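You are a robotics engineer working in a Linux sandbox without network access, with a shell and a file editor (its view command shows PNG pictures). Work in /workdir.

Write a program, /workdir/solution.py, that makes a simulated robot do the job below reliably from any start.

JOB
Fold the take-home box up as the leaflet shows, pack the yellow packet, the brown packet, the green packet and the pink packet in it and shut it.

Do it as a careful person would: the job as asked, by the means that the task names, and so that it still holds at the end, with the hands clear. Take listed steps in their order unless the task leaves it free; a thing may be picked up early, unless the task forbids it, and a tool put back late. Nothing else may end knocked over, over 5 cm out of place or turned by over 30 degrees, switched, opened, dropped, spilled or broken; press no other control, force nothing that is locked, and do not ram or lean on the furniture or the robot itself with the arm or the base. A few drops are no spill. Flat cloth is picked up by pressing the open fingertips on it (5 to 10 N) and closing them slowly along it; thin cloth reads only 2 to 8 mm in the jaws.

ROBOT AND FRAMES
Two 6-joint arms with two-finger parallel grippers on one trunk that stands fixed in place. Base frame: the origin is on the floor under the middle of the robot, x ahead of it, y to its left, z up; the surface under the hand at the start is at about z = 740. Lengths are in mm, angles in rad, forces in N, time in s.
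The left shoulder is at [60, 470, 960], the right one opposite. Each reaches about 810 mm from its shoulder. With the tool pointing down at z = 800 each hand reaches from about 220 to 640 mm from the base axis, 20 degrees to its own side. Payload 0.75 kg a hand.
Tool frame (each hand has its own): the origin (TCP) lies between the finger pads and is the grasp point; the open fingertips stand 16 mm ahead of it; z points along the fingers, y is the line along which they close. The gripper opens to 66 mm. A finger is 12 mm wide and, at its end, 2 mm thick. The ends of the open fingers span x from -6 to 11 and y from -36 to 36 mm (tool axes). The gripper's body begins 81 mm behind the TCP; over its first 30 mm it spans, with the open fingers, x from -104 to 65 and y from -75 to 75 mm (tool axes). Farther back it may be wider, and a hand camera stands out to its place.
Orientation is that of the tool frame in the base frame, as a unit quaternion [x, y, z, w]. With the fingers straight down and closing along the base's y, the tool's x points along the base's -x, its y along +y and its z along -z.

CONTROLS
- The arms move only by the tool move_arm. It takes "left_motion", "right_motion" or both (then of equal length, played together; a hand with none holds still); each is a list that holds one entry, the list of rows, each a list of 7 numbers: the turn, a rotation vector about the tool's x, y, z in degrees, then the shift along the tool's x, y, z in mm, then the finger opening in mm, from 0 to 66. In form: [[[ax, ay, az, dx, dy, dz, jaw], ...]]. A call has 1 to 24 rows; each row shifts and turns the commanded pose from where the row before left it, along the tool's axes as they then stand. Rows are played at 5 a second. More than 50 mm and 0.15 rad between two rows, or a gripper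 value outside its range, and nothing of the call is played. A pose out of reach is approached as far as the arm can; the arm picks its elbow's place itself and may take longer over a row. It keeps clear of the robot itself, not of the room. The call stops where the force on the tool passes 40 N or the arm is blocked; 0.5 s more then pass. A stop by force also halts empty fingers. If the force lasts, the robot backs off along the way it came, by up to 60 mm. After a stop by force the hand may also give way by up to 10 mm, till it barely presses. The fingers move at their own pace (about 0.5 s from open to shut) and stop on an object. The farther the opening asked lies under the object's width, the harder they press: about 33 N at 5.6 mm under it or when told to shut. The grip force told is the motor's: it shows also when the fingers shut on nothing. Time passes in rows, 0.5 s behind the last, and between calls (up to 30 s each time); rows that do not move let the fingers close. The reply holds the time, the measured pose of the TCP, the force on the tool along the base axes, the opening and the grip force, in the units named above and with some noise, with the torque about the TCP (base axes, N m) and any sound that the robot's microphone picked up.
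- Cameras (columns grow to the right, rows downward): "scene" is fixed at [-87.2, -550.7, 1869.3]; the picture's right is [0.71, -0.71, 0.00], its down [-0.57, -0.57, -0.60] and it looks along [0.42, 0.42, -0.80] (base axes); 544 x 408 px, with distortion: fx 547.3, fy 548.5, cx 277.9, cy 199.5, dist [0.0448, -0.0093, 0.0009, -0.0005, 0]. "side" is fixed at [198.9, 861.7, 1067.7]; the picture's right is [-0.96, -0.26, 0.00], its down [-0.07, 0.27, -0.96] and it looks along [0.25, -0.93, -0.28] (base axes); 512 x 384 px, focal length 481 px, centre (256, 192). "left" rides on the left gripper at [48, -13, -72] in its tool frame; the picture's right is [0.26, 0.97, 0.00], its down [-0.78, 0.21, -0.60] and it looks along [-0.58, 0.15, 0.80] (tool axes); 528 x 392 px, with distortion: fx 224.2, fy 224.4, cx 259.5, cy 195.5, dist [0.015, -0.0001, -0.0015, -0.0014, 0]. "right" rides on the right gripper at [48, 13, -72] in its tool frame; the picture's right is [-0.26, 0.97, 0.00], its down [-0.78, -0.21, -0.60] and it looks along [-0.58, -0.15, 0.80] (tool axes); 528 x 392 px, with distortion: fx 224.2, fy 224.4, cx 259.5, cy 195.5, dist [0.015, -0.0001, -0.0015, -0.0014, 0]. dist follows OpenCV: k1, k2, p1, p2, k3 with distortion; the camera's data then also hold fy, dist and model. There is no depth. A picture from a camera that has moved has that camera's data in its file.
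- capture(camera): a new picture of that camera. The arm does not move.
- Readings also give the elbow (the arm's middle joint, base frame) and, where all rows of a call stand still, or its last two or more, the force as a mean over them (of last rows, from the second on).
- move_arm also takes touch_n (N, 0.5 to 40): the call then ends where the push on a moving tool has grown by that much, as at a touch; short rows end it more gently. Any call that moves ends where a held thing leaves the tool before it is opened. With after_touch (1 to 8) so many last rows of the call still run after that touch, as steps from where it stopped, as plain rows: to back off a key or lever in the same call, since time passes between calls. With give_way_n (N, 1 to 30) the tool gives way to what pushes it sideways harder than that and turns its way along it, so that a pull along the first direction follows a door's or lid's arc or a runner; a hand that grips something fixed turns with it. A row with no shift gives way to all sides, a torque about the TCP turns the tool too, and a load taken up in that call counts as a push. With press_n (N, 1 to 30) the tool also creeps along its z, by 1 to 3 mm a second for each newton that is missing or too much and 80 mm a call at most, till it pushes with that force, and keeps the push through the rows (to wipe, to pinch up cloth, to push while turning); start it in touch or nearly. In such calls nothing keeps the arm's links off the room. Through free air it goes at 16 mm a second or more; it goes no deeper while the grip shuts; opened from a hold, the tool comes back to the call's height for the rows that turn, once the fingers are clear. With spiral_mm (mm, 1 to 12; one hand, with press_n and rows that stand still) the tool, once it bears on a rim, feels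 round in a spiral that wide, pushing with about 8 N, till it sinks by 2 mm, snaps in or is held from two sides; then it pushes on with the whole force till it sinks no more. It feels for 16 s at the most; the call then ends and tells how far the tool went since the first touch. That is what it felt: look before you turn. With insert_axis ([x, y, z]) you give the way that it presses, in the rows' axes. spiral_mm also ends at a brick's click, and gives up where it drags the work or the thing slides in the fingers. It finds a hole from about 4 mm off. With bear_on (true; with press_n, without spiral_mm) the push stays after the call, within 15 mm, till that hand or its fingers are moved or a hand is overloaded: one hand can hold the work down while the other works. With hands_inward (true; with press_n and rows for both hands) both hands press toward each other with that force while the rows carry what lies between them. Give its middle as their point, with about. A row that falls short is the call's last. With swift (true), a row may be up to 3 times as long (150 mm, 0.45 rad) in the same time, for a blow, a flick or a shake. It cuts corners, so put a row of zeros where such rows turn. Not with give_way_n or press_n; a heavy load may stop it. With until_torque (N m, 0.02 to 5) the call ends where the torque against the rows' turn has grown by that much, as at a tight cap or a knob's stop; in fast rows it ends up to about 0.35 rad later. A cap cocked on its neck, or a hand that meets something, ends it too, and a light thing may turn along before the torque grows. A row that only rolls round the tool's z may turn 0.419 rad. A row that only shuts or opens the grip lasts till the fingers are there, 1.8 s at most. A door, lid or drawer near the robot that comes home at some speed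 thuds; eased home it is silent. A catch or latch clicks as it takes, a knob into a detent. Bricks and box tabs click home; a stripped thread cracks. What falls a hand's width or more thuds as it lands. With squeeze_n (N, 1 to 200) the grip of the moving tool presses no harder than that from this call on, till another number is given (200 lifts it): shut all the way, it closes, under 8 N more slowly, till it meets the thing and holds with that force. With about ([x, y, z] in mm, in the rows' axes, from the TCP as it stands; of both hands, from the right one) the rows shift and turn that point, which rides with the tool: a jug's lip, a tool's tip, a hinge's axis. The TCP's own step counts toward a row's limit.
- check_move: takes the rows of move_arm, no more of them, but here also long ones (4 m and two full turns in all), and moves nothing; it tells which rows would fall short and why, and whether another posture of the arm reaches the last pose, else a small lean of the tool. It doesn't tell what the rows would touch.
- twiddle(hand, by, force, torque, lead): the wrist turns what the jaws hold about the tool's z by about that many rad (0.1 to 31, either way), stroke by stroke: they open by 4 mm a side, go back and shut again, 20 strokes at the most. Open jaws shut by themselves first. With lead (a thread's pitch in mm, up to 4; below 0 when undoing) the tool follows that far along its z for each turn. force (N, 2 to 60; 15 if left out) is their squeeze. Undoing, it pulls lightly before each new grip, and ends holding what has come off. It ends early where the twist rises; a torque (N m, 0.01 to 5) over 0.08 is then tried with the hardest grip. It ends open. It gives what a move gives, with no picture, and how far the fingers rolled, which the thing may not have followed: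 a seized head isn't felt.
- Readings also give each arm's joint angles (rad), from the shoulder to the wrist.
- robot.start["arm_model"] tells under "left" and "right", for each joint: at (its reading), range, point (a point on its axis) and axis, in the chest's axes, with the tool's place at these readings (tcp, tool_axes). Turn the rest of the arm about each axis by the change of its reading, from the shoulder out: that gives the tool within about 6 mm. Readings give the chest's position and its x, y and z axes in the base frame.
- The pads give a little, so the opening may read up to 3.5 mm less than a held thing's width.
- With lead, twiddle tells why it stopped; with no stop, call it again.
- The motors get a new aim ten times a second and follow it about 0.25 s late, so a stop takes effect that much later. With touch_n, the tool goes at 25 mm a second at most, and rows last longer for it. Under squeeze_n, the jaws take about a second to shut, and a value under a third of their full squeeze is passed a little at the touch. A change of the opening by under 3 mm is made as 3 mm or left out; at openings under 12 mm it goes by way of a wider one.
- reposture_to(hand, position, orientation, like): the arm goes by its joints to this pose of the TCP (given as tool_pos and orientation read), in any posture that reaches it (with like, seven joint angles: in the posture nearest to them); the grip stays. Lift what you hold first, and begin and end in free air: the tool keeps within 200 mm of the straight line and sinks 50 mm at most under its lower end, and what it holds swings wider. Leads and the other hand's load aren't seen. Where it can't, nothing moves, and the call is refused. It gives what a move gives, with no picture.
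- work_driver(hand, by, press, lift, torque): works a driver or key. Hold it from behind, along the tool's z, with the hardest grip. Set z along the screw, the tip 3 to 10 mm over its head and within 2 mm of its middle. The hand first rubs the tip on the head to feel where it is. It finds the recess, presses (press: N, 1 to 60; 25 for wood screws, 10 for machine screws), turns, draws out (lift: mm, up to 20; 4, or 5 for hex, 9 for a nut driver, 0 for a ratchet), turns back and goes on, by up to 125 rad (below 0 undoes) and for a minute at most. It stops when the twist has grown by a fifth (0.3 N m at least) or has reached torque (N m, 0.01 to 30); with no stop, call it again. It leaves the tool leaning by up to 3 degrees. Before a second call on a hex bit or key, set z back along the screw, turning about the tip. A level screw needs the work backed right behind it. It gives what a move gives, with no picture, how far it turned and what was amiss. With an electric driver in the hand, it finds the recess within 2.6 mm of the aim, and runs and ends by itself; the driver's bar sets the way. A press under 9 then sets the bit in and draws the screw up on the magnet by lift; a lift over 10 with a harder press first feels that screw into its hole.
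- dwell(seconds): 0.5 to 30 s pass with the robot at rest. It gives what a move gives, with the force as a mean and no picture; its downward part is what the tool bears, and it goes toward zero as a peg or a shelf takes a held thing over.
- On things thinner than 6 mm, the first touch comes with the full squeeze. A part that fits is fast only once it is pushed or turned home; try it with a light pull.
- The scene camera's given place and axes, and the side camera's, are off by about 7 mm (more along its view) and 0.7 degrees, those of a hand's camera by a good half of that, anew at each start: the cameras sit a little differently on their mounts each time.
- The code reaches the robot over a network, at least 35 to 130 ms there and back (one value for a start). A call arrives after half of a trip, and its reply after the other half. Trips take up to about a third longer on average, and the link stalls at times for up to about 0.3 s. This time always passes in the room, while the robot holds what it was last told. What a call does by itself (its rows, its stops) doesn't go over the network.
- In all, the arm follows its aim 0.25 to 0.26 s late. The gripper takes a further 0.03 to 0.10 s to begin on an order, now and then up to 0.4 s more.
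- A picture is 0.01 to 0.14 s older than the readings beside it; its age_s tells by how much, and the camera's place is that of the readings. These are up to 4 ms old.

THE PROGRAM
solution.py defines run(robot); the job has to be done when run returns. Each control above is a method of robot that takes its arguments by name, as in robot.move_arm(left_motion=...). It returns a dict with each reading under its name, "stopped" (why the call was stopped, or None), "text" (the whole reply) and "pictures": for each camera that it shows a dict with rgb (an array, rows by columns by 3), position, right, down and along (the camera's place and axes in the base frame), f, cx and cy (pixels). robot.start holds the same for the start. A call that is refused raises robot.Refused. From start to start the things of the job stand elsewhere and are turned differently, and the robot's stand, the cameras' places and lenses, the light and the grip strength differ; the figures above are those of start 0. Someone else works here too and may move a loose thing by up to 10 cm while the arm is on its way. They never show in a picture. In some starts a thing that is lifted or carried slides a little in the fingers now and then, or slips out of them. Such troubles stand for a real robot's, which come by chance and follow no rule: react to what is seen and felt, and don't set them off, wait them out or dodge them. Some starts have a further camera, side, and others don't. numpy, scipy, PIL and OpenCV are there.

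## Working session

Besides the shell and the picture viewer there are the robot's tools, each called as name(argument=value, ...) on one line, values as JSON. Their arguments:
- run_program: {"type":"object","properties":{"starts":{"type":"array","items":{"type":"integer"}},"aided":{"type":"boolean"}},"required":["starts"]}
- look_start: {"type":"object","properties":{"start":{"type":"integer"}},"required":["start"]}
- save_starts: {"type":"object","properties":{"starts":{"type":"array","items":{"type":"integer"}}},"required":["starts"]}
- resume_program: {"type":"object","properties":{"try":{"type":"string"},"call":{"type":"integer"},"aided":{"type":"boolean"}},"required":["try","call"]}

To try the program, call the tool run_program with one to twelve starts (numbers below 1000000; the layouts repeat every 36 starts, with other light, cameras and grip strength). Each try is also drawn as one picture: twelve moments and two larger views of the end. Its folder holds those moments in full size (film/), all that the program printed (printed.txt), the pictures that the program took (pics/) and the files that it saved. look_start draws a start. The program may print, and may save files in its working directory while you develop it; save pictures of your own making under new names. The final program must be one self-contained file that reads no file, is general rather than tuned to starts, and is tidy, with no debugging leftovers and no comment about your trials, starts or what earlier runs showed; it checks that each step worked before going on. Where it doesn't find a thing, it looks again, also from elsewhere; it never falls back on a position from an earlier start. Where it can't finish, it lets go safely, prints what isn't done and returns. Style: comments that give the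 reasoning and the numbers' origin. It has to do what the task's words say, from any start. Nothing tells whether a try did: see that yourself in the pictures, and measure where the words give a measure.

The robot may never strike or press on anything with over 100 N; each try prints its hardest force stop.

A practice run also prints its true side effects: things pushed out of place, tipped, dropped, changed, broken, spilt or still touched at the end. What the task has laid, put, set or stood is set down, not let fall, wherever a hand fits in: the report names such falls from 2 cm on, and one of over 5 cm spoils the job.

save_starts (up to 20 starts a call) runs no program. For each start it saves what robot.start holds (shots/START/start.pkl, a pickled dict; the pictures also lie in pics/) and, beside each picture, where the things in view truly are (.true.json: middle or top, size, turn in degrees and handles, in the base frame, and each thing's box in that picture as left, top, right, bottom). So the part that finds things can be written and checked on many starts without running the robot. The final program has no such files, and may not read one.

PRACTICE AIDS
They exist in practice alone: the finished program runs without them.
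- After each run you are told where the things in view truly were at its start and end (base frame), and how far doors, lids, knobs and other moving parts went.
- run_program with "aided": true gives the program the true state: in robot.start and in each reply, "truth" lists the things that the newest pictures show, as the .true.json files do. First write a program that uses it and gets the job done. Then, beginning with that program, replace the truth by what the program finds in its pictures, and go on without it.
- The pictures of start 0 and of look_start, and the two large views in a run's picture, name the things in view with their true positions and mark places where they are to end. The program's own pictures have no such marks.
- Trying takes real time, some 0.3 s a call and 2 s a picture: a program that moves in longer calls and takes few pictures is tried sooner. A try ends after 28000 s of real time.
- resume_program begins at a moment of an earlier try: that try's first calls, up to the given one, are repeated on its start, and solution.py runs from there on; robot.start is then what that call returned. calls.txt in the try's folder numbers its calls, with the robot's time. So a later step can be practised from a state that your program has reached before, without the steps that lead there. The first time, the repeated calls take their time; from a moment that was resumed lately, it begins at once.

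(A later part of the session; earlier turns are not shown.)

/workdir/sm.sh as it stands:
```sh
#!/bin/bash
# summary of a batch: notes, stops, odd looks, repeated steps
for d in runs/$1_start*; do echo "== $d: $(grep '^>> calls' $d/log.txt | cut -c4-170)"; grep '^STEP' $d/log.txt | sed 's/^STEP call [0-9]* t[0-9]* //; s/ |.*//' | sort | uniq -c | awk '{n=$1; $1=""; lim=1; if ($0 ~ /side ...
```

run_program(starts=[14,15,17,21,22,23,24,25], aided=true)

```text
start 14: the program ran to its end; ended at 903 s after 571 calls; force stops 0; side effects: none; picture: runs/069_start14/film.png
truly, at the start (base frame, mm): take-home box middle [355.0, 68.0, 741.0], turned -26.0 degrees; packet middle [273.0, -223.0, 752.0], turned -85.0 degrees; take-home box inside top [356.0, 70.0, 743.0], turned -26.0 degrees; packet middle [368.0, -226.0, 752.0], turned -82.0 degrees; packet middle [598.0, -240.0, 752.0], turned 81.0 degrees; packet middle [483.0, -278.0, 752.0], turned 0.0 degrees; take-home box front wall middle [308.0, -30.0, 741.0], turned to -0.0 degrees (shut 90.0, open 0.0); take-home box wall top middle [298.0, -52.0, 741.0], turned to -0.0 degrees (shut 90.0, open 0.0); take-home box right side middle [457.0, 19.0, 741.0], turned to 0.0 degrees (shut 90.0, open 0.0); take-home box inner wall middle [287.0, -74.0, 741.0], turned to 0.0 degrees (shut 90.0, open 0.0); take-home box right front ear middle [409.0, -80.0, 741.0], turned to -0.0 degrees (shut 90.0, open 0.0); take-home box left side middle [253.0, 117.0, 741.0], turned to 0.0 degrees (shut 90.0, open 0.0); take-home box left front ear middle [205.0, 17.0, 741.0], turned to -0.0 degrees (shut 90.0, open 0.0); take-home box back wall middle [402.0, 166.0, 741.0], turned to -0.0 degrees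 (shut 90.0, open 0.0); take-home box right back ear middle [503.0, 117.0, 741.0], turned to 0.0 degrees (shut 90.0, open 0.0); take-home box left back ear middle [299.0, 214.0, 741.0], turned to 0.0 degrees (shut 90.0, open 0.0)
truly, at the end (base frame, mm): take-home box middle [374.0, -84.0, 741.0], turned 1.0 degrees; packet middle [432.0, -78.0, 755.0], turned -89.0 degrees; take-home box inside top [374.0, -82.0, 743.0], turned 1.0 degrees; packet middle [397.0, -77.0, 755.0], turned 91.0 degrees; packet middle [356.0, -68.0, 755.0], turned 97.0 degrees; packet middle [318.0, -82.0, 755.0], turned 91.0 degrees; take-home box wall top middle [375.0, -168.0, 785.0], turned to 89.9 degrees (shut 90.0, open 0.0); take-home box front wall middle [375.0, -171.0, 763.0], turned to 89.3 degrees (shut 90.0, open 0.0); take-home box inner wall middle [375.0, -164.0, 763.0], turned to 89.2 degrees (shut 90.0, open 0.0); take-home box right front ear middle [439.0, -167.0, 763.0], turned to 89.5 degrees (shut 90.0, open 0.0); take-home box lid flap middle [375.0, -159.0, 761.0], turned to 84.4 degrees (shut 90.0, open 0.0); take-home box left front ear middle [311.0, -168.0, 763.0], turned to 89.5 degrees (shut 90.0, open 0.0); take-home box lid middle [374.0, -77.0, 781.0], turned to 95.1 degrees (shut 90.0, open 0.0); take-home box right side middle [466.0, -83.0, 763.0], turned to 89.8 degrees (shut 90.0, open 0.0); take-home box right lid wing middle [461.0, -78.0, 765.0], turned to 90.3 degrees (shut 90.0, open 0.0); take-home box left side middle [283.0, -85.0, 763.0], turned to 89.8 degrees (shut 90.0, open 0.0)
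truly, parts that move: take-home box front wall turns from 90 (shut) to 0 (open) degrees: -0 at the start, -0.1 to 90 on the way, 89.3 at the end; take-home box wall top turns from 90 (shut) to 0 (open) degrees: -0 at the start, -0 to 97.8 on the way, 89.9 at the end; take-home box right side turns from 90 (shut) to 0 (open) degrees: 0 at the start, 0 to 160.7 on the way, 89.8 at the end; take-home box inner wall turns from 90 (shut) to 0 (open) degrees: 0 at the start, 0 to 109.2 on the way, 89.2 at the end; take-home box right front ear turns from 90 (shut) to 0 (open) degrees: -0 at the start, -78.4 to 150.1 on the way, 89.5 at the end; take-home box left side turns from 90 (shut) to 0 (open) degrees: 0 at the start, 0 to 157.6 on the way, 89.8 at the end; take-home box left front ear turns from 90 (shut) to 0 (open) degrees: -0 at the start, -68.2 to 149.1 on the way, 89.5 at the end; take-home box back wall turns from 90 (shut) to 0 (open) degrees: -0 at the start, -0.3 to 90.6 on the way, 87.2 at the end
The box is folded, packed and shut.
calls 571 t903 steps 39 last: None | T[374 -84 1] ns=90 nfe=90 nbe=89 fs=90 ffe=90 fbe=89 fw=89 wt=90 iw=89 bw=87 l=95 nwg=90 fwg=90 fl=84

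start 15: the program ran to its end; ended at 921 s after 579 calls; force stops 0; side effects: none; picture: runs/069_start15/film.png
truly, at the start (base frame, mm): take-home box middle [430.0, 148.0, 741.0], turned 25.0 degrees; packet middle [326.0, -170.0, 752.0], turned -70.0 degrees; take-home box inside top [429.0, 150.0, 743.0], turned 25.0 degrees; packet middle [419.0, -155.0, 752.0], turned -78.0 degrees; packet middle [560.0, -88.0, 752.0], turned -9.0 degrees; packet middle [572.0, -168.0, 752.0], turned -10.0 degrees; take-home box left side middle [327.0, 101.0, 741.0], turned to 0.0 degrees (shut 90.0, open 0.0); take-home box left back ear middle [282.0, 199.0, 741.0], turned to 0.0 degrees (shut 90.0, open 0.0); take-home box left front ear middle [374.0, 1.0, 741.0], turned to -0.0 degrees (shut 90.0, open 0.0); take-home box back wall middle [384.0, 247.0, 741.0], turned to -0.0 degrees (shut 90.0, open 0.0); take-home box front wall middle [475.0, 50.0, 741.0], turned to -0.0 degrees (shut 90.0, open 0.0); take-home box wall top middle [486.0, 28.0, 741.0], turned to -0.0 degrees (shut 90.0, open 0.0); take-home box inner wall middle [496.0, 5.0, 741.0], turned to 0.0 degrees (shut 90.0, open 0.0); take-home box left lid wing middle [246.0, 299.0, 741.0], turned to 0.0 degrees (shut 90.0, open 0.0); take-home box right side middle [532.0, 196.0, 741.0], turned to 0.0 degrees (shut 90.0, open 0.0); take-home box lid middle [341.0, 340.0, 741.0], turned to 0.0 degrees (shut 90.0, open 0.0)
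truly, at the end (base frame, mm): take-home box middle [394.0, -79.0, 741.0], turned 1.0 degrees; packet middle [455.0, -71.0, 755.0], turned -92.0 degrees; take-home box inside top [394.0, -78.0, 743.0], turned 1.0 degrees; packet middle [414.0, -72.0, 755.0], turned 91.0 degrees; packet middle [381.0, -79.0, 755.0], turned 90.0 degrees; packet middle [339.0, -73.0, 755.0], turned -89.0 degrees; take-home box wall top middle [396.0, -163.0, 785.0], turned to 84.6 degrees (shut 90.0, open 0.0); take-home box front wall middle [396.0, -166.0, 763.0], turned to 89.3 degrees (shut 90.0, open 0.0); take-home box inner wall middle [396.0, -159.0, 764.0], turned to 94.4 degrees (shut 90.0, open 0.0); take-home box lid flap middle [396.0, -154.0, 761.0], turned to 84.5 degrees (shut 90.0, open 0.0); take-home box right front ear middle [460.0, -162.0, 763.0], turned to 89.5 degrees (shut 90.0, open 0.0); take-home box left front ear middle [331.0, -164.0, 763.0], turned to 89.5 degrees (shut 90.0, open 0.0); take-home box lid middle [394.0, -72.0, 781.0], turned to 95.1 degrees (shut 90.0, open 0.0); take-home box right side middle [486.0, -78.0, 763.0], turned to 90.1 degrees (shut 90.0, open 0.0); take-home box right lid wing middle [481.0, -73.0, 765.0], turned to 91.1 degrees (shut 90.0, open 0.0); take-home box left side middle [303.0, -81.0, 763.0], turned to 89.7 degrees (shut 90.0, open 0.0)
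truly, parts that move: take-home box left side turns from 90 (shut) to 0 (open) degrees: 0 at the start, 0 to 157.7 on the way, 89.7 at the end; take-home box left back ear turns from 90 (shut) to 0 (open) degrees: 0 at the start, -68.9 to 151 on the way, 89.3 at the end; take-home box left front ear turns from 90 (shut) to 0 (open) degrees: -0 at the start, -68.9 to 149.9 on the way, 89.5 at the end; take-home box back wall turns from 90 (shut) to 0 (open) degrees: -0 at the start, -0.3 to 90.6 on the way, 87.2 at the end; take-home box front wall turns from 90 (shut) to 0 (open) degrees: -0 at the start, -0 to 90.5 on the way, 89.3 at the end; take-home box wall top turns from 90 (shut) to 0 (open) degrees: -0 at the start, -0 to 97.5 on the way, 84.6 at the end; take-home box inner wall turns from 90 (shut) to 0 (open) degrees: 0 at the start, 0 to 109.7 on the way, 94.4 at the end; take-home box left lid wing turns from 90 (shut) to 0 (open) degrees: 0 at the start, 0 to 156.6 on the way, 89.1 at the end
The box is folded, packed and shut.
calls 579 t921 steps 41 last: None | T[394 -79 1] ns=90 nfe=90 nbe=89 fs=90 ffe=90 fbe=89 fw=89 wt=85 iw=94 bw=87 l=95 nwg=89 fwg=91 fl=84

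start 17: the program ran to its end; ended at 877 s after 571 calls; force stops 0; side effects: none; picture: runs/069_start17/film.png
truly, at the start (base frame, mm): take-home box middle [421.0, 106.0, 741.0], turned -12.0 degrees; packet middle [312.0, -153.0, 752.0], turned 104.0 degrees; take-home box inside top [422.0, 108.0, 743.0], turned -12.0 degrees; packet middle [559.0, -153.0, 752.0], turned -91.0 degrees; packet middle [493.0, -135.0, 752.0], turned -89.0 degrees; packet middle [646.0, -153.0, 752.0], turned 106.0 degrees; take-home box left side middle [311.0, 131.0, 741.0], turned to 0.0 degrees (shut 90.0, open 0.0); take-home box left back ear middle [334.0, 236.0, 741.0], turned to 0.0 degrees (shut 90.0, open 0.0); take-home box left front ear middle [287.0, 23.0, 741.0], turned to -0.0 degrees (shut 90.0, open 0.0); take-home box back wall middle [444.0, 212.0, 741.0], turned to -0.0 degrees (shut 90.0, open 0.0); take-home box front wall middle [398.0, 1.0, 741.0], turned to -0.0 degrees (shut 90.0, open 0.0); take-home box wall top middle [393.0, -24.0, 741.0], turned to -0.0 degrees (shut 90.0, open 0.0); take-home box inner wall middle [388.0, -48.0, 741.0], turned to 0.0 degrees (shut 90.0, open 0.0); take-home box left lid wing middle [366.0, 338.0, 741.0], turned to 0.0 degrees (shut 90.0, open 0.0); take-home box right side middle [532.0, 82.0, 741.0], turned to 0.0 degrees (shut 90.0, open 0.0); take-home box lid middle [466.0, 313.0, 741.0], turned to 0.0 degrees (shut 90.0, open 0.0)
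truly, at the end (base frame, mm): take-home box middle [381.0, -75.0, 741.0], turned -2.0 degrees; packet middle [441.0, -73.0, 755.0], turned 88.0 degrees; take-home box inside top [381.0, -73.0, 743.0], turned -2.0 degrees; packet middle [403.0, -74.0, 755.0], turned -92.0 degrees; packet middle [367.0, -68.0, 755.0], turned -92.0 degrees; packet middle [327.0, -74.0, 755.0], turned 88.0 degrees; take-home box wall top middle [378.0, -158.0, 785.0], turned to 81.1 degrees (shut 90.0, open 0.0); take-home box front wall middle [378.0, -162.0, 763.0], turned to 89.4 degrees (shut 90.0, open 0.0); take-home box right front ear middle [443.0, -161.0, 763.0], turned to 89.5 degrees (shut 90.0, open 0.0); take-home box inner wall middle [378.0, -155.0, 764.0], turned to 97.8 degrees (shut 90.0, open 0.0); take-home box lid flap middle [378.0, -150.0, 761.0], turned to 84.5 degrees (shut 90.0, open 0.0); take-home box left front ear middle [314.0, -156.0, 763.0], turned to 89.5 degrees (shut 90.0, open 0.0); take-home box lid middle [382.0, -68.0, 781.0], turned to 95.1 degrees (shut 90.0, open 0.0); take-home box right side middle [473.0, -79.0, 763.0], turned to 89.8 degrees (shut 90.0, open 0.0); take-home box right lid wing middle [469.0, -73.0, 765.0], turned to 88.8 degrees (shut 90.0, open 0.0); take-home box left side middle [290.0, -71.0, 763.0], turned to 89.6 degrees (shut 90.0, open 0.0)
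truly, parts that move: take-home box left side turns from 90 (shut) to 0 (open) degrees: 0 at the start, 0 to 156.9 on the way, 89.6 at the end; take-home box left back ear turns from 90 (shut) to 0 (open) degrees: 0 at the start, -65.9 to 150.8 on the way, 89.3 at the end; take-home box left front ear turns from 90 (shut) to 0 (open) degrees: -0 at the start, -65.9 to 150.5 on the way, 89.5 at the end; take-home box back wall turns from 90 (shut) to 0 (open) degrees: -0 at the start, -1.1 to 90.6 on the way, 87.2 at the end; take-home box front wall turns from 90 (shut) to 0 (open) degrees: -0 at the start, -0.1 to 90 on the way, 89.4 at the end; take-home box wall top turns from 90 (shut) to 0 (open) degrees: -0 at the start, -0 to 97.2 on the way, 81.1 at the end; take-home box inner wall turns from 90 (shut) to 0 (open) degrees: 0 at the start, 0 to 110.6 on the way, 97.8 at the end; take-home box left lid wing turns from 90 (shut) to 0 (open) degrees: 0 at the start, 0 to 154.9 on the way, 87.8 at the end
The box is folded, packed and shut.
calls 571 t877 steps 41 last: None | T[381 -75 -2] ns=90 nfe=90 nbe=89 fs=90 ffe=90 fbe=89 fw=89 wt=81 iw=98 bw=87 l=95 nwg=88 fwg=89 fl=84

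start 21: the program ran to its end; ended at 947 s after 582 calls; force stops 0; side effects: none; picture: runs/069_start21/film.png
truly, at the start (base frame, mm): take-home box middle [380.0, 170.0, 742.0], turned 8.0 degrees; packet middle [290.0, -170.0, 752.0], turned -111.0 degrees; take-home box inside top [380.0, 172.0, 743.0], turned 8.0 degrees; packet middle [380.0, -223.0, 752.0], turned -76.0 degrees; packet middle [475.0, -117.0, 752.0], turned -93.0 degrees; packet middle [584.0, -160.0, 752.0], turned 111.0 degrees; take-home box left side middle [268.0, 154.0, 742.0], turned to -0.0 degrees (shut 90.0, open 0.0); take-home box left front ear middle [285.0, 45.0, 742.0], turned to -0.0 degrees (shut 90.0, open 0.0); take-home box front wall middle [396.0, 63.0, 742.0], turned to -0.0 degrees (shut 90.0, open 0.0); take-home box wall top middle [400.0, 39.0, 742.0], turned to 0.0 degrees (shut 90.0, open 0.0); take-home box inner wall middle [403.0, 15.0, 742.0], turned to 0.0 degrees (shut 90.0, open 0.0); take-home box left back ear middle [253.0, 260.0, 742.0], turned to 0.0 degrees (shut 90.0, open 0.0); take-home box back wall middle [364.0, 278.0, 742.0], turned to -0.1 degrees (shut 90.0, open 0.0); take-home box right side middle [492.0, 187.0, 742.0], turned to -0.0 degrees (shut 90.0, open 0.0); take-home box right front ear middle [508.0, 78.0, 742.0], turned to -0.0 degrees (shut 90.0, open 0.0); take-home box right back ear middle [476.0, 293.0, 742.0], turned to 0.0 degrees (shut 90.0, open 0.0)
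truly, at the end (base frame, mm): take-home box middle [378.0, -83.0, 741.0], turned -1.0 degrees; packet middle [439.0, -81.0, 755.0], turned -91.0 degrees; take-home box inside top [378.0, -81.0, 743.0], turned -1.0 degrees; packet middle [398.0, -79.0, 755.0], turned 90.0 degrees; packet middle [366.0, -76.0, 755.0], turned -89.0 degrees; packet middle [323.0, -86.0, 755.0], turned 100.0 degrees; take-home box wall top middle [377.0, -166.0, 785.0], turned to 81.7 degrees (shut 90.0, open 0.0); take-home box front wall middle [377.0, -169.0, 763.0], turned to 89.4 degrees (shut 90.0, open 0.0); take-home box right front ear middle [442.0, -167.0, 763.0], turned to 89.6 degrees (shut 90.0, open 0.0); take-home box inner wall middle [377.0, -162.0, 764.0], turned to 97.2 degrees (shut 90.0, open 0.0); take-home box lid flap middle [377.0, -158.0, 761.0], turned to 84.5 degrees (shut 90.0, open 0.0); take-home box left front ear middle [313.0, -165.0, 763.0], turned to 89.5 degrees (shut 90.0, open 0.0); take-home box lid middle [379.0, -76.0, 781.0], turned to 95.1 degrees (shut 90.0, open 0.0); take-home box right side middle [470.0, -84.0, 763.0], turned to 90.2 degrees (shut 90.0, open 0.0); take-home box right lid wing middle [464.0, -79.0, 765.0], turned to 94.3 degrees (shut 90.0, open 0.0); take-home box left side middle [287.0, -81.0, 763.0], turned to 89.6 degrees (shut 90.0, open 0.0)
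truly, parts that move: take-home box left side turns from 90 (shut) to 0 (open) degrees: -0 at the start, -0 to 158.6 on the way, 89.6 at the end; take-home box left front ear turns from 90 (shut) to 0 (open) degrees: -0 at the start, -71.8 to 150.1 on the way, 89.5 at the end; take-home box front wall turns from 90 (shut) to 0 (open) degrees: -0 at the start, -0.1 to 90.6 on the way, 89.4 at the end; take-home box wall top turns from 90 (shut) to 0 (open) degrees: 0 at the start, 0 to 97.7 on the way, 81.7 at the end; take-home box inner wall turns from 90 (shut) to 0 (open) degrees: 0 at the start, 0 to 108.8 on the way, 97.2 at the end; take-home box left back ear turns from 90 (shut) to 0 (open) degrees: 0 at the start, -71.8 to 150 on the way, 89.3 at the end; take-home box back wall turns from 90 (shut) to 0 (open) degrees: -0.1 at the start, -0.2 to 90.6 on the way, 87.2 at the end; take-home box right side turns from 90 (shut) to 0 (open) degrees: -0 at the start, -0 to 160.2 on the way, 90.2 at the end
The box is folded, packed and shut.
calls 582 t947 steps 42 last: None | T[378 -83 -1] ns=90 nfe=90 nbe=89 fs=90 ffe=90 fbe=89 fw=89 wt=82 iw=97 bw=87 l=95 nwg=88 fwg=94 fl=84

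start 22: the program ran to its end; ended at 843 s after 531 calls; force stops 0; side effects: none; picture: runs/069_start22/film.png
truly, at the start (base frame, mm): take-home box middle [427.0, 50.0, 741.0], turned -12.0 degrees; packet middle [309.0, -151.0, 754.0], turned 92.0 degrees; take-home box inside top [427.0, 52.0, 743.0], turned -12.0 degrees; packet middle [399.0, -266.0, 752.0], turned -73.0 degrees; packet middle [606.0, -234.0, 752.0], turned 103.0 degrees; packet middle [506.0, -240.0, 752.0], turned 74.0 degrees; take-home box inner wall middle [393.0, -104.0, 741.0], turned to -0.0 degrees (shut 90.0, open 0.0); take-home box wall top middle [398.0, -80.0, 741.0], turned to -0.0 degrees (shut 90.0, open 0.0); take-home box left front ear middle [293.0, -33.0, 741.0], turned to 0.0 degrees (shut 90.0, open 0.0); take-home box left side middle [316.0, 75.0, 741.0], turned to 0.0 degrees (shut 90.0, open 0.0); take-home box front wall middle [404.0, -56.0, 741.0], turned to -0.0 degrees (shut 90.0, open 0.0); take-home box right front ear middle [513.0, -82.0, 741.0], turned to -0.0 degrees (shut 90.0, open 0.0); take-home box left back ear middle [340.0, 180.0, 741.0], turned to 0.0 degrees (shut 90.0, open 0.0); take-home box back wall middle [450.0, 156.0, 741.0], turned to -0.0 degrees (shut 90.0, open 0.0); take-home box right side middle [537.0, 26.0, 741.0], turned to -0.0 degrees (shut 90.0, open 0.0); take-home box left lid wing middle [372.0, 282.0, 741.0], turned to 0.0 degrees (shut 90.0, open 0.0)
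truly, at the end (base frame, mm): take-home box middle [390.0, -82.0, 741.0], turned 0.0 degrees; packet middle [450.0, -78.0, 755.0], turned 88.0 degrees; take-home box inside top [390.0, -80.0, 743.0], turned 0.0 degrees; packet middle [412.0, -73.0, 755.0], turned -89.0 degrees; packet middle [372.0, -83.0, 755.0], turned 90.0 degrees; packet middle [334.0, -77.0, 755.0], turned 90.0 degrees; take-home box wall top middle [389.0, -165.0, 785.0], turned to 83.3 degrees (shut 90.0, open 0.0); take-home box front wall middle [389.0, -168.0, 763.0], turned to 89.4 degrees (shut 90.0, open 0.0); take-home box inner wall middle [389.0, -161.0, 764.0], turned to 95.7 degrees (shut 90.0, open 0.0); take-home box right front ear middle [454.0, -165.0, 763.0], turned to 89.5 degrees (shut 90.0, open 0.0); take-home box lid flap middle [389.0, -157.0, 761.0], turned to 84.4 degrees (shut 90.0, open 0.0); take-home box left front ear middle [325.0, -165.0, 763.0], turned to 89.5 degrees (shut 90.0, open 0.0); take-home box lid middle [390.0, -74.0, 781.0], turned to 95.1 degrees (shut 90.0, open 0.0); take-home box right side middle [481.0, -82.0, 763.0], turned to 90.1 degrees (shut 90.0, open 0.0); take-home box right lid wing middle [476.0, -77.0, 765.0], turned to 91.4 degrees (shut 90.0, open 0.0); take-home box left side middle [298.0, -81.0, 763.0], turned to 89.9 degrees (shut 90.0, open 0.0)
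truly, parts that move: take-home box inner wall turns from 90 (shut) to 0 (open) degrees: -0 at the start, -0 to 109.5 on the way, 95.7 at the end; take-home box wall top turns from 90 (shut) to 0 (open) degrees: -0 at the start, -0 to 91.8 on the way, 83.3 at the end; take-home box left front ear turns from 90 (shut) to 0 (open) degrees: 0 at the start, -73.2 to 149.7 on the way, 89.5 at the end; take-home box left side turns from 90 (shut) to 0 (open) degrees: 0 at the start, 0 to 159.1 on the way, 89.9 at the end; take-home box front wall turns from 90 (shut) to 0 (open) degrees: -0 at the start, -0.1 to 90 on the way, 89.4 at the end; take-home box right front ear turns from 90 (shut) to 0 (open) degrees: -0 at the start, -78.9 to 150.5 on the way, 89.5 at the end; take-home box left back ear turns from 90 (shut) to 0 (open) degrees: 0 at the start, -73.1 to 150.2 on the way, 89.3 at the end; take-home box back wall turns from 90 (shut) to 0 (open) degrees: -0 at the start, -1.1 to 90.6 on the way, 87.2 at the end
The box is folded, packed and shut.
calls 531 t843 steps 38 last: None | T[390 -82 -0] ns=90 nfe=90 nbe=89 fs=90 ffe=90 fbe=89 fw=89 wt=83 iw=96 bw=87 l=95 nwg=91 fwg=91 fl=84

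start 23: the program ran to its end; ended at 1239 s after 678 calls; force stops 0; side effects: none; picture: runs/069_start23/film.png
truly, at the start (base frame, mm): take-home box middle [448.0, 146.0, 742.0], turned -14.0 degrees; packet middle [300.0, -123.0, 752.0], turned -83.0 degrees; take-home box inside top [448.0, 148.0, 743.0], turned -14.0 degrees; packet middle [390.0, -150.0, 752.0], turned -62.0 degrees; packet middle [546.0, -128.0, 752.0], turned -120.0 degrees; packet middle [641.0, -145.0, 752.0], turned -98.0 degrees; take-home box left front ear middle [312.0, 65.0, 742.0], turned to -0.0 degrees (shut 90.0, open 0.0); take-home box left side middle [338.0, 173.0, 742.0], turned to -0.0 degrees (shut 90.0, open 0.0); take-home box front wall middle [422.0, 41.0, 742.0], turned to -0.0 degrees (shut 90.0, open 0.0); take-home box wall top middle [416.0, 17.0, 742.0], turned to 0.0 degrees (shut 90.0, open 0.0); take-home box inner wall middle [411.0, -7.0, 742.0], turned to 0.0 degrees (shut 90.0, open 0.0); take-home box left back ear middle [363.0, 277.0, 742.0], turned to 0.0 degrees (shut 90.0, open 0.0); take-home box back wall middle [473.0, 251.0, 742.0], turned to -0.1 degrees (shut 90.0, open 0.0); take-home box right front ear middle [532.0, 12.0, 742.0], turned to -0.0 degrees (shut 90.0, open 0.0); take-home box right side middle [558.0, 119.0, 742.0], turned to -0.0 degrees (shut 90.0, open 0.0); take-home box right back ear middle [583.0, 224.0, 742.0], turned to 0.0 degrees (shut 90.0, open 0.0)
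truly, at the end (base frame, mm): take-home box middle [399.0, -88.0, 741.0], turned 1.0 degrees; packet middle [458.0, -77.0, 755.0], turned -89.0 degrees; take-home box inside top [399.0, -86.0, 743.0], turned 1.0 degrees; packet middle [420.0, -81.0, 755.0], turned 91.0 degrees; packet middle [383.0, -75.0, 755.0], turned -89.0 degrees; packet middle [345.0, -80.0, 755.0], turned 97.0 degrees; take-home box wall top middle [401.0, -171.0, 785.0], turned to 82.5 degrees (shut 90.0, open 0.0); take-home box front wall middle [401.0, -174.0, 763.0], turned to 89.4 degrees (shut 90.0, open 0.0); take-home box inner wall middle [401.0, -167.0, 764.0], turned to 96.5 degrees (shut 90.0, open 0.0); take-home box lid flap middle [401.0, -163.0, 761.0], turned to 84.5 degrees (shut 90.0, open 0.0); take-home box right front ear middle [465.0, -170.0, 763.0], turned to 89.6 degrees (shut 90.0, open 0.0); take-home box left front ear middle [337.0, -172.0, 763.0], turned to 89.6 degrees (shut 90.0, open 0.0); take-home box lid middle [399.0, -80.0, 781.0], turned to 95.1 degrees (shut 90.0, open 0.0); take-home box right side middle [491.0, -86.0, 763.0], turned to 90.4 degrees (shut 90.0, open 0.0); take-home box right lid wing middle [486.0, -81.0, 765.0], turned to 91.8 degrees (shut 90.0, open 0.0); take-home box left side middle [308.0, -89.0, 763.0], turned to 90.5 degrees (shut 90.0, open 0.0)
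truly, parts that move: take-home box left front ear turns from 90 (shut) to 0 (open) degrees: -0 at the start, -71.9 to 150 on the way, 89.6 at the end; take-home box left side turns from 90 (shut) to 0 (open) degrees: -0 at the start, -0 to 158.7 on the way, 90.5 at the end; take-home box front wall turns from 90 (shut) to 0 (open) degrees: -0 at the start, -0.1 to 90.6 on the way, 89.4 at the end; take-home box wall top turns from 90 (shut) to 0 (open) degrees: 0 at the start, 0 to 98 on the way, 82.5 at the end; take-home box inner wall turns from 90 (shut) to 0 (open) degrees: 0 at the start, 0 to 110 on the way, 96.5 at the end; take-home box left back ear turns from 90 (shut) to 0 (open) degrees: 0 at the start, -71.9 to 151.1 on the way, 89.4 at the end; take-home box back wall turns from 90 (shut) to 0 (open) degrees: -0.1 at the start, -0.9 to 90.6 on the way, 87.2 at the end; take-home box right front ear turns from 90 (shut) to 0 (open) degrees: -0 at the start, -78.9 to 149.6 on the way, 89.6 at the end
Trouble when trying to shut the lid: the box doesn't show clearly
Trouble when trying to shut the lid: the box doesn't show clearly
Trouble when trying to shut the lid: the box doesn't show clearly
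The box is folded, packed and shut.
calls 678 t1238 steps 48 last: None | T[399 -88 1] ns=90 nfe=90 nbe=89 fs=90 ffe=90 fbe=89 fw=89 wt=82 iw=96 bw=87 l=95 nwg=89 fwg=92 fl=84

start 24: the program ran to its end; ended at 931 s after 600 calls; force stops 0; side effects: none; picture: runs/069_start24/film.png
truly, at the start (base frame, mm): take-home box middle [459.0, 154.0, 742.0], turned 19.0 degrees; packet middle [425.0, -81.0, 752.0], turned 4.0 degrees; take-home box inside top [459.0, 155.0, 743.0], turned 19.0 degrees; packet middle [415.0, -190.0, 752.0], turned -81.0 degrees; packet middle [535.0, -141.0, 752.0], turned 81.0 degrees; packet middle [676.0, -177.0, 752.0], turned 91.0 degrees; take-home box left side middle [352.0, 117.0, 742.0], turned to -0.0 degrees (shut 90.0, open 0.0); take-home box left back ear middle [318.0, 219.0, 742.0], turned to 0.0 degrees (shut 90.0, open 0.0); take-home box back wall middle [424.0, 256.0, 742.0], turned to -0.1 degrees (shut 90.0, open 0.0); take-home box left front ear middle [388.0, 13.0, 742.0], turned to -0.0 degrees (shut 90.0, open 0.0); take-home box front wall middle [494.0, 51.0, 742.0], turned to -0.0 degrees (shut 90.0, open 0.0); take-home box wall top middle [502.0, 28.0, 742.0], turned to 0.0 degrees (shut 90.0, open 0.0); take-home box inner wall middle [510.0, 4.0, 742.0], turned to 0.0 degrees (shut 90.0, open 0.0); take-home box right side middle [566.0, 190.0, 742.0], turned to -0.0 degrees (shut 90.0, open 0.0); take-home box left lid wing middle [292.0, 323.0, 741.0], turned to 0.0 degrees (shut 90.0, open 0.0); take-home box right back ear middle [531.0, 292.0, 742.0], turned to 0.0 degrees (shut 90.0, open 0.0)
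truly, at the end (base frame, mm): take-home box middle [374.0, -76.0, 741.0], turned 1.0 degrees; packet middle [431.0, -75.0, 755.0], turned 92.0 degrees; take-home box inside top [374.0, -75.0, 743.0], turned 1.0 degrees; packet middle [395.0, -75.0, 755.0], turned -90.0 degrees; packet middle [359.0, -76.0, 755.0], turned 92.0 degrees; packet middle [317.0, -72.0, 755.0], turned 91.0 degrees; take-home box wall top middle [375.0, -160.0, 785.0], turned to 83.1 degrees (shut 90.0, open 0.0); take-home box front wall middle [375.0, -163.0, 763.0], turned to 89.4 degrees (shut 90.0, open 0.0); take-home box right front ear middle [439.0, -159.0, 763.0], turned to 89.6 degrees (shut 90.0, open 0.0); take-home box inner wall middle [375.0, -156.0, 764.0], turned to 95.9 degrees (shut 90.0, open 0.0); take-home box lid flap middle [375.0, -152.0, 761.0], turned to 84.5 degrees (shut 90.0, open 0.0); take-home box left front ear middle [310.0, -161.0, 763.0], turned to 89.5 degrees (shut 90.0, open 0.0); take-home box lid middle [374.0, -69.0, 781.0], turned to 95.1 degrees (shut 90.0, open 0.0); take-home box right side middle [465.0, -75.0, 763.0], turned to 90.2 degrees (shut 90.0, open 0.0); take-home box right lid wing middle [459.0, -70.0, 765.0], turned to 93.7 degrees (shut 90.0, open 0.0); take-home box left side middle [282.0, -78.0, 763.0], turned to 89.6 degrees (shut 90.0, open 0.0)
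truly, parts that move: take-home box left side turns from 90 (shut) to 0 (open) degrees: -0 at the start, -0.5 to 158 on the way, 89.6 at the end; take-home box left back ear turns from 90 (shut) to 0 (open) degrees: 0 at the start, -69.6 to 150.9 on the way, 89.3 at the end; take-home box back wall turns from 90 (shut) to 0 (open) degrees: -0.1 at the start, -1.2 to 90.6 on the way, 87.2 at the end; take-home box left front ear turns from 90 (shut) to 0 (open) degrees: -0 at the start, -69.6 to 150.1 on the way, 89.5 at the end; take-home box front wall turns from 90 (shut) to 0 (open) degrees: -0 at the start, -0.1 to 90.6 on the way, 89.4 at the end; take-home box wall top turns from 90 (shut) to 0 (open) degrees: 0 at the start, 0 to 97.3 on the way, 83.1 at the end; take-home box inner wall turns from 90 (shut) to 0 (open) degrees: 0 at the start, 0 to 110.2 on the way, 95.9 at the end; take-home box right side turns from 90 (shut) to 0 (open) degrees: -0 at the start, -0 to 160.6 on the way, 90.2 at the end
The box is folded, packed and shut.
calls 600 t931 steps 43 last: None | T[374 -76 1] ns=90 nfe=90 nbe=89 fs=90 ffe=90 fbe=89 fw=89 wt=83 iw=96 bw=87 l=95 nwg=93 fwg=94 fl=84

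start 25: the program ran to its end; ended at 1004 s after 631 calls; force stops 0; side effects: none; picture: runs/069_start25/film.png
truly, at the start (base frame, mm): take-home box middle [497.0, 193.0, 741.0], turned 6.0 degrees; packet middle [332.0, -127.0, 752.0], turned -124.0 degrees; take-home box inside top [497.0, 195.0, 743.0], turned 6.0 degrees; packet middle [424.0, -94.0, 752.0], turned -98.0 degrees; packet middle [491.0, -124.0, 752.0], turned -90.0 degrees; packet middle [555.0, -84.0, 752.0], turned 91.0 degrees; take-home box left side middle [384.0, 182.0, 741.0], turned to 0.0 degrees (shut 90.0, open 0.0); take-home box left front ear middle [395.0, 72.0, 741.0], turned to -0.0 degrees (shut 90.0, open 0.0); take-home box left back ear middle [374.0, 289.0, 741.0], turned to 0.0 degrees (shut 90.0, open 0.0); take-home box front wall middle [508.0, 85.0, 741.0], turned to -0.0 degrees (shut 90.0, open 0.0); take-home box back wall middle [486.0, 301.0, 741.0], turned to -0.0 degrees (shut 90.0, open 0.0); take-home box wall top middle [510.0, 61.0, 741.0], turned to -0.0 degrees (shut 90.0, open 0.0); take-home box inner wall middle [513.0, 36.0, 741.0], turned to 0.0 degrees (shut 90.0, open 0.0); take-home box left lid wing middle [373.0, 396.0, 741.0], turned to 0.0 degrees (shut 90.0, open 0.0); take-home box right side middle [610.0, 204.0, 741.0], turned to 0.0 degrees (shut 90.0, open 0.0); take-home box lid middle [476.0, 403.0, 741.0], turned to 0.0 degrees (shut 90.0, open 0.0)
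truly, at the end (base frame, mm): take-home box middle [391.0, -82.0, 741.0], turned -1.0 degrees; packet middle [450.0, -77.0, 755.0], turned -91.0 degrees; take-home box inside top [391.0, -80.0, 743.0], turned -1.0 degrees; packet middle [409.0, -75.0, 758.0], turned -91.0 degrees; packet middle [375.0, -71.0, 755.0], turned -89.0 degrees; packet middle [334.0, -77.0, 755.0], turned 88.0 degrees; take-home box wall top middle [389.0, -165.0, 785.0], turned to 81.4 degrees (shut 90.0, open 0.0); take-home box front wall middle [389.0, -168.0, 763.0], turned to 89.4 degrees (shut 90.0, open 0.0); take-home box inner wall middle [389.0, -161.0, 764.0], turned to 97.6 degrees (shut 90.0, open 0.0); take-home box right front ear middle [453.0, -167.0, 763.0], turned to 89.6 degrees (shut 90.0, open 0.0); take-home box lid flap middle [389.0, -157.0, 761.0], turned to 84.5 degrees (shut 90.0, open 0.0); take-home box left front ear middle [325.0, -163.0, 763.0], turned to 89.5 degrees (shut 90.0, open 0.0); take-home box lid middle [391.0, -75.0, 781.0], turned to 95.1 degrees (shut 90.0, open 0.0); take-home box right side middle [482.0, -84.0, 763.0], turned to 90.8 degrees (shut 90.0, open 0.0); take-home box right lid wing middle [478.0, -79.0, 765.0], turned to 91.3 degrees (shut 90.0, open 0.0); take-home box left side middle [300.0, -79.0, 763.0], turned to 89.8 degrees (shut 90.0, open 0.0)
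truly, parts that move: take-home box left side turns from 90 (shut) to 0 (open) degrees: 0 at the start, 0 to 159.5 on the way, 89.8 at the end; take-home box left front ear turns from 90 (shut) to 0 (open) degrees: -0 at the start, -74.4 to 149.1 on the way, 89.5 at the end; take-home box left back ear turns from 90 (shut) to 0 (open) degrees: 0 at the start, -74.4 to 151.3 on the way, 89.3 at the end; take-home box front wall turns from 90 (shut) to 0 (open) degrees: -0 at the start, -0.1 to 90.6 on the way, 89.4 at the end; take-home box back wall turns from 90 (shut) to 0 (open) degrees: -0 at the start, -0.5 to 90.6 on the way, 87.2 at the end; take-home box wall top turns from 90 (shut) to 0 (open) degrees: -0 at the start, -0 to 95.3 on the way, 81.4 at the end; take-home box inner wall turns from 90 (shut) to 0 (open) degrees: 0 at the start, 0 to 109.8 on the way, 97.6 at the end; take-home box left lid wing turns from 90 (shut) to 0 (open) degrees: 0 at the start, 0 to 157.5 on the way, 89.2 at the end
Trouble when trying to move the brown packet aside: stopped in row 7 (right hand): the held thing left the tool; the commanded pose is now the measured one
The box is folded, packed and shut.
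calls 631 t1004 steps 43 last: None | T[391 -82 -2] ns=90 nfe=90 nbe=89 fs=91 ffe=90 fbe=89 fw=89 wt=81 iw=98 bw=87 l=95 nwg=89 fwg=91 fl=84
```

```bash
cd /workdir && sh sm.sh 069 | cut -c1-120 | grep -v 'held thing'; grep -n 'STEP' runs/069_start23/log.txt | tail -9 | cut -c1-100; python3 lg.py 069_start23 545 680 | grep -E 'LOOK|STEP|>>' | cut -c1-220
```

```text
== runs/069_start14: calls 571 t903 steps 39 last: None | T[374 -84 1] ns=90 nfe=90 nbe=89 fs=90 ffe=90 fbe=89 fw=89 wt=

== runs/069_start15: calls 579 t921 steps 41 last: None | T[394 -79 1] ns=90 nfe=90 nbe=89 fs=90 ffe=90 fbe=89 fw=89 wt=

== runs/069_start17: calls 571 t877 steps 41 last: None | T[381 -75 -2] ns=90 nfe=90 nbe=89 fs=90 ffe=90 fbe=89 fw=89 wt
   x6 look into the tray;   x2 pack the pink packet;
== runs/069_start21: calls 582 t947 steps 42 last: None | T[378 -83 -1] ns=90 nfe=90 nbe=89 fs=90 ffe=90 fbe=89 fw=89 wt
   x3 fold the near side up;
     MISS 48 right 14 [482 -102 868]
== runs/069_start22: calls 531 t843 steps 38 last: None | T[390 -82 -0] ns=90 nfe=90 nbe=89 fs=90 ffe=90 fbe=89 fw=89 wt

     MISS 450 right 10 [610 -241 868]
== runs/069_start23: calls 678 t1238 steps 48 last: None | T[399 -88 1] ns=90 nfe=90 nbe=89 fs=90 ffe=90 fbe=89 fw=89 wt
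   x6 look into the tray;   x2 pack the pink packet;   x4 see whether the lid is shut;   x4 shut the lid;
>> Trouble when trying to shut the lid: the box doesn't show clearly
>> Trouble when trying to shut the lid: the box doesn't show clearly
>> Trouble when trying to shut the lid: the box doesn't show clearly
== runs/069_start24: calls 600 t931 steps 43 last: None | T[374 -76 1] ns=90 nfe=90 nbe=89 fs=90 ffe=90 fbe=89 fw=89 wt=
   x3 fold the far wing up;   x6 look into the tray;   x2 pack the pink packet;
== runs/069_start25: calls 631 t1004 steps 43 last: None | T[391 -82 -2] ns=90 nfe=90 nbe=89 fs=91 ffe=90 fbe=89 fw=89 w
   x2 move the brown packet aside;
     MISS 31 right 40 [497 -107 868]
744:STEP call 546 t891 shut the lid | T[399 -73 -0] ns=90 nfe=90 nbe=86 fs=90 ffe=90 fbe=85 fw=89 wt
764:STEP call 568 t948 see whether the lid is shut | T[398 -77 -0] ns=90 nfe=90 fs=90 ffe=90 fw=89 w
774:STEP call 577 t970 shut the lid | T[398 -77 -0] nfe=90 fs=90 ffe=90 fw=89 wt=81 iw=98 bw=49 l=38
794:STEP call 599 t1032 see whether the lid is shut | T[397 -80 -1] ns=90 nfe=90 fs=90 ffe=90 fw=89 
804:STEP call 608 t1057 shut the lid | T[397 -80 -1] nfe=90 fs=90 ffe=90 fw=89 wt=82 iw=97 bw=50 l=4
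824:STEP call 630 t1120 see whether the lid is shut | T[398 -82 -0] ns=90 nfe=90 fs=90 ffe=90 fw=89 
834:STEP call 639 t1139 shut the lid | T[398 -82 -0] nfe=90 fs=90 ffe=90 fw=89 wt=82 iw=97 bw=51 l=4
862:STEP call 668 t1222 see whether the lid is shut | T[399 -85 1] nfe=90 nbe=89 ffe=90 fbe=89 fw=89
871:STEP call 674 t1230 None | T[399 -88 1] nfe=90 fs=90 ffe=90 fw=89 wt=82 iw=96 bw=87 l=95 nwg=89 
  LOOK 546 q=0.63 [399.6 -69.3 -0.5] err[0.6 3.7 -0.2] wt=97(81)*
STEP call 546 t891 shut the lid 
  LOOK 560 q=0.20 [399.6 -69.3 -0.5] err[1.6 3.7 0.1] wt=97(81)* bw=88(91) l=67(64) the box doesn't show clearly
>> Trouble when trying to shut the lid: the box doesn't show clearly
  LOOK 568 q=0.57 [399.2 -75.9 -0.5] err[1.2 1.1 -0.2] fs=87(90) wt=96(81)* bw=95(49)* l=78(38)*
STEP call 568 t948 see whether the lid is shut 
  LOOK 572 q=0.62 [399.3 -75.5 -0.5] err[1.3 1.5 -0.1] wt=96(81)* bw=85(49)* l=90(38)*
  LOOK 577 q=0.68 [399.4 -77.4 -0.5] err[1.4 -0.4 -0.2] fw=89 wt=95(81)* bw=49 l=48(38)* fl=50(58)*
STEP call 577 t970 shut the lid 
  LOOK 591 q=0.32 [399.4 -77.4 -0.5] err[2.4 0.6 -0.2] wt=95(82)* bw=88 l=67 fl=50(58)* the box doesn't show clearly
>> Trouble when trying to shut the lid: the box doesn't show clearly
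  LOOK 599 q=0.62 [396.6 -80.2 -0.6] err[-0.4 -0.2 0.0] wt=95(82)* bw=87(50)* l=91(41)* fl=58
STEP call 599 t1032 see whether the lid is shut 
  LOOK 603 q=0.63 [397.2 -79.9 -0.6] err[0.2 0.1 0.0] nbe=89? wt=95(82)* bw=82(50)* l=93(41)*
  LOOK 608 q=0.70 [397.2 -80.3 -0.6] err[0.2 -0.3 0.0] wt=95(82)* bw=50 l=44 fl=50(58)*
STEP call 608 t1057 shut the lid 
  LOOK 622 q=0.29 [397.2 -80.3 -0.6] err[0.2 -0.3 -0.3] wt=95(82)* bw=88 l=67(73) the box doesn't show clearly
>> Trouble when trying to shut the lid: the box doesn't show clearly
  LOOK 630 q=0.63 [398.1 -82.4 -0.5] err[0.1 -0.4 -0.0] wt=95(82)* bw=74? l=99? fl=60(56)
STEP call 630 t1120 see whether the lid is shut 
  LOOK 634 q=0.64 [398.1 -82.1 -0.6] err[0.1 -0.1 -0.2] wt=95(82)* bw=83(51)* l=92(44)*
  LOOK 639 q=0.70 [398.2 -82.2 -0.6] err[0.2 -0.2 -0.2] wt=95(82)* bw=50 l=51(44) fl=50(56)
STEP call 639 t1139 shut the lid 
  LOOK 653 q=0.42 [401.0 -88.1 0.5] err[1.0 -1.1 0.1] wt=95(82)* bw=84 l=73
STEP call 668 t1222 see whether the lid is shut 
  LOOK 674 q=0.80 [400.3 -86.9 0.8] err[1.3 1.1 -0.2] ns=94? wt=95(82)* bw=88 l=95 fl=51(84)*
STEP call 674 t1230 None 
>> The box is folded, packed and shut.
>> calls 678 t1238 steps 48 last: None | T[399 -88 1] ns=90 nfe=90 nbe=89 fs=90 ffe=90 fbe=89 fw=89 wt=82 iw=96 bw=87 l=95 nwg=89 fwg=92 fl=84
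```

```bash
cd /workdir && sed -n '/^def edge_fit\|^def track/,$p' src/4_see.py | head -120; cat t17.py
```

```text
def track(box, views, doubts):
    """Fit the box's place and angles to calibrated views; `doubts` names the creases that have
    been moved, each with the range it may be in. Returns how well the views bear the fit out,
    and the doubts that they leave."""
    guess = box.angles.copy()
    spread = np.r_[12, 12, 3, np.where(box.angles[1:] == 0, 1e-6, 3)]
    certain = ~CARRIES[[NAMES.index(name) for name in doubts]].any(0)
    align(box, views, spread, VIEW_SPREAD, (12, 8, 5, 3), certain)
    aligned = box.angles.copy()
    groups = [pair for pair in PAIRS if set(pair) <= set(doubts)]
    groups += [(name,) for name in NAMES if name in doubts and not any(name in g for g in groups)]
    for group in groups:
        scan(box, views, {name: doubts[name] for name in group})
    spread[3:][(box.angles != aligned)[1:]] = 5
    align(box, views, spread, VIEW_SPREAD, (4, 3, 2, 2))
    box.angles[1:][spread[3:] < 1] = 0      # a crease that was never bent stays flat
    left = {}
    for group in groups:
        found, expected = support(box, views, moving_with(group[0]))
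        if found < max(5, 0.45 * expected):
            left.update({name: doubts[name] for name in group})
            box.angles = np.where(moving_with(group[0]), guess, box.angles)
    found, expected = support(box, views)
    return found / max(expected, 60), left
from lib import *
ims=[]
for a in sys.argv[1:]:
    run,n=a.split(':'); d=loadlook(run,int(n)); print(a,cmp(d['G'],d['T']),d['doubts'])
    b=d['G']; V=[copy.copy(v) for v in d['V']]; align(copy.deepcopy(b),V,np.full(STATE,1e-3),VIEW_SPREAD,(3,2,2))
    ims+=[draw(b,v,z=1.2 if v.camera!='scene' else 2.2,crop=(630,470),label=a+v.camera) for v in V]
show(ims,3)
```

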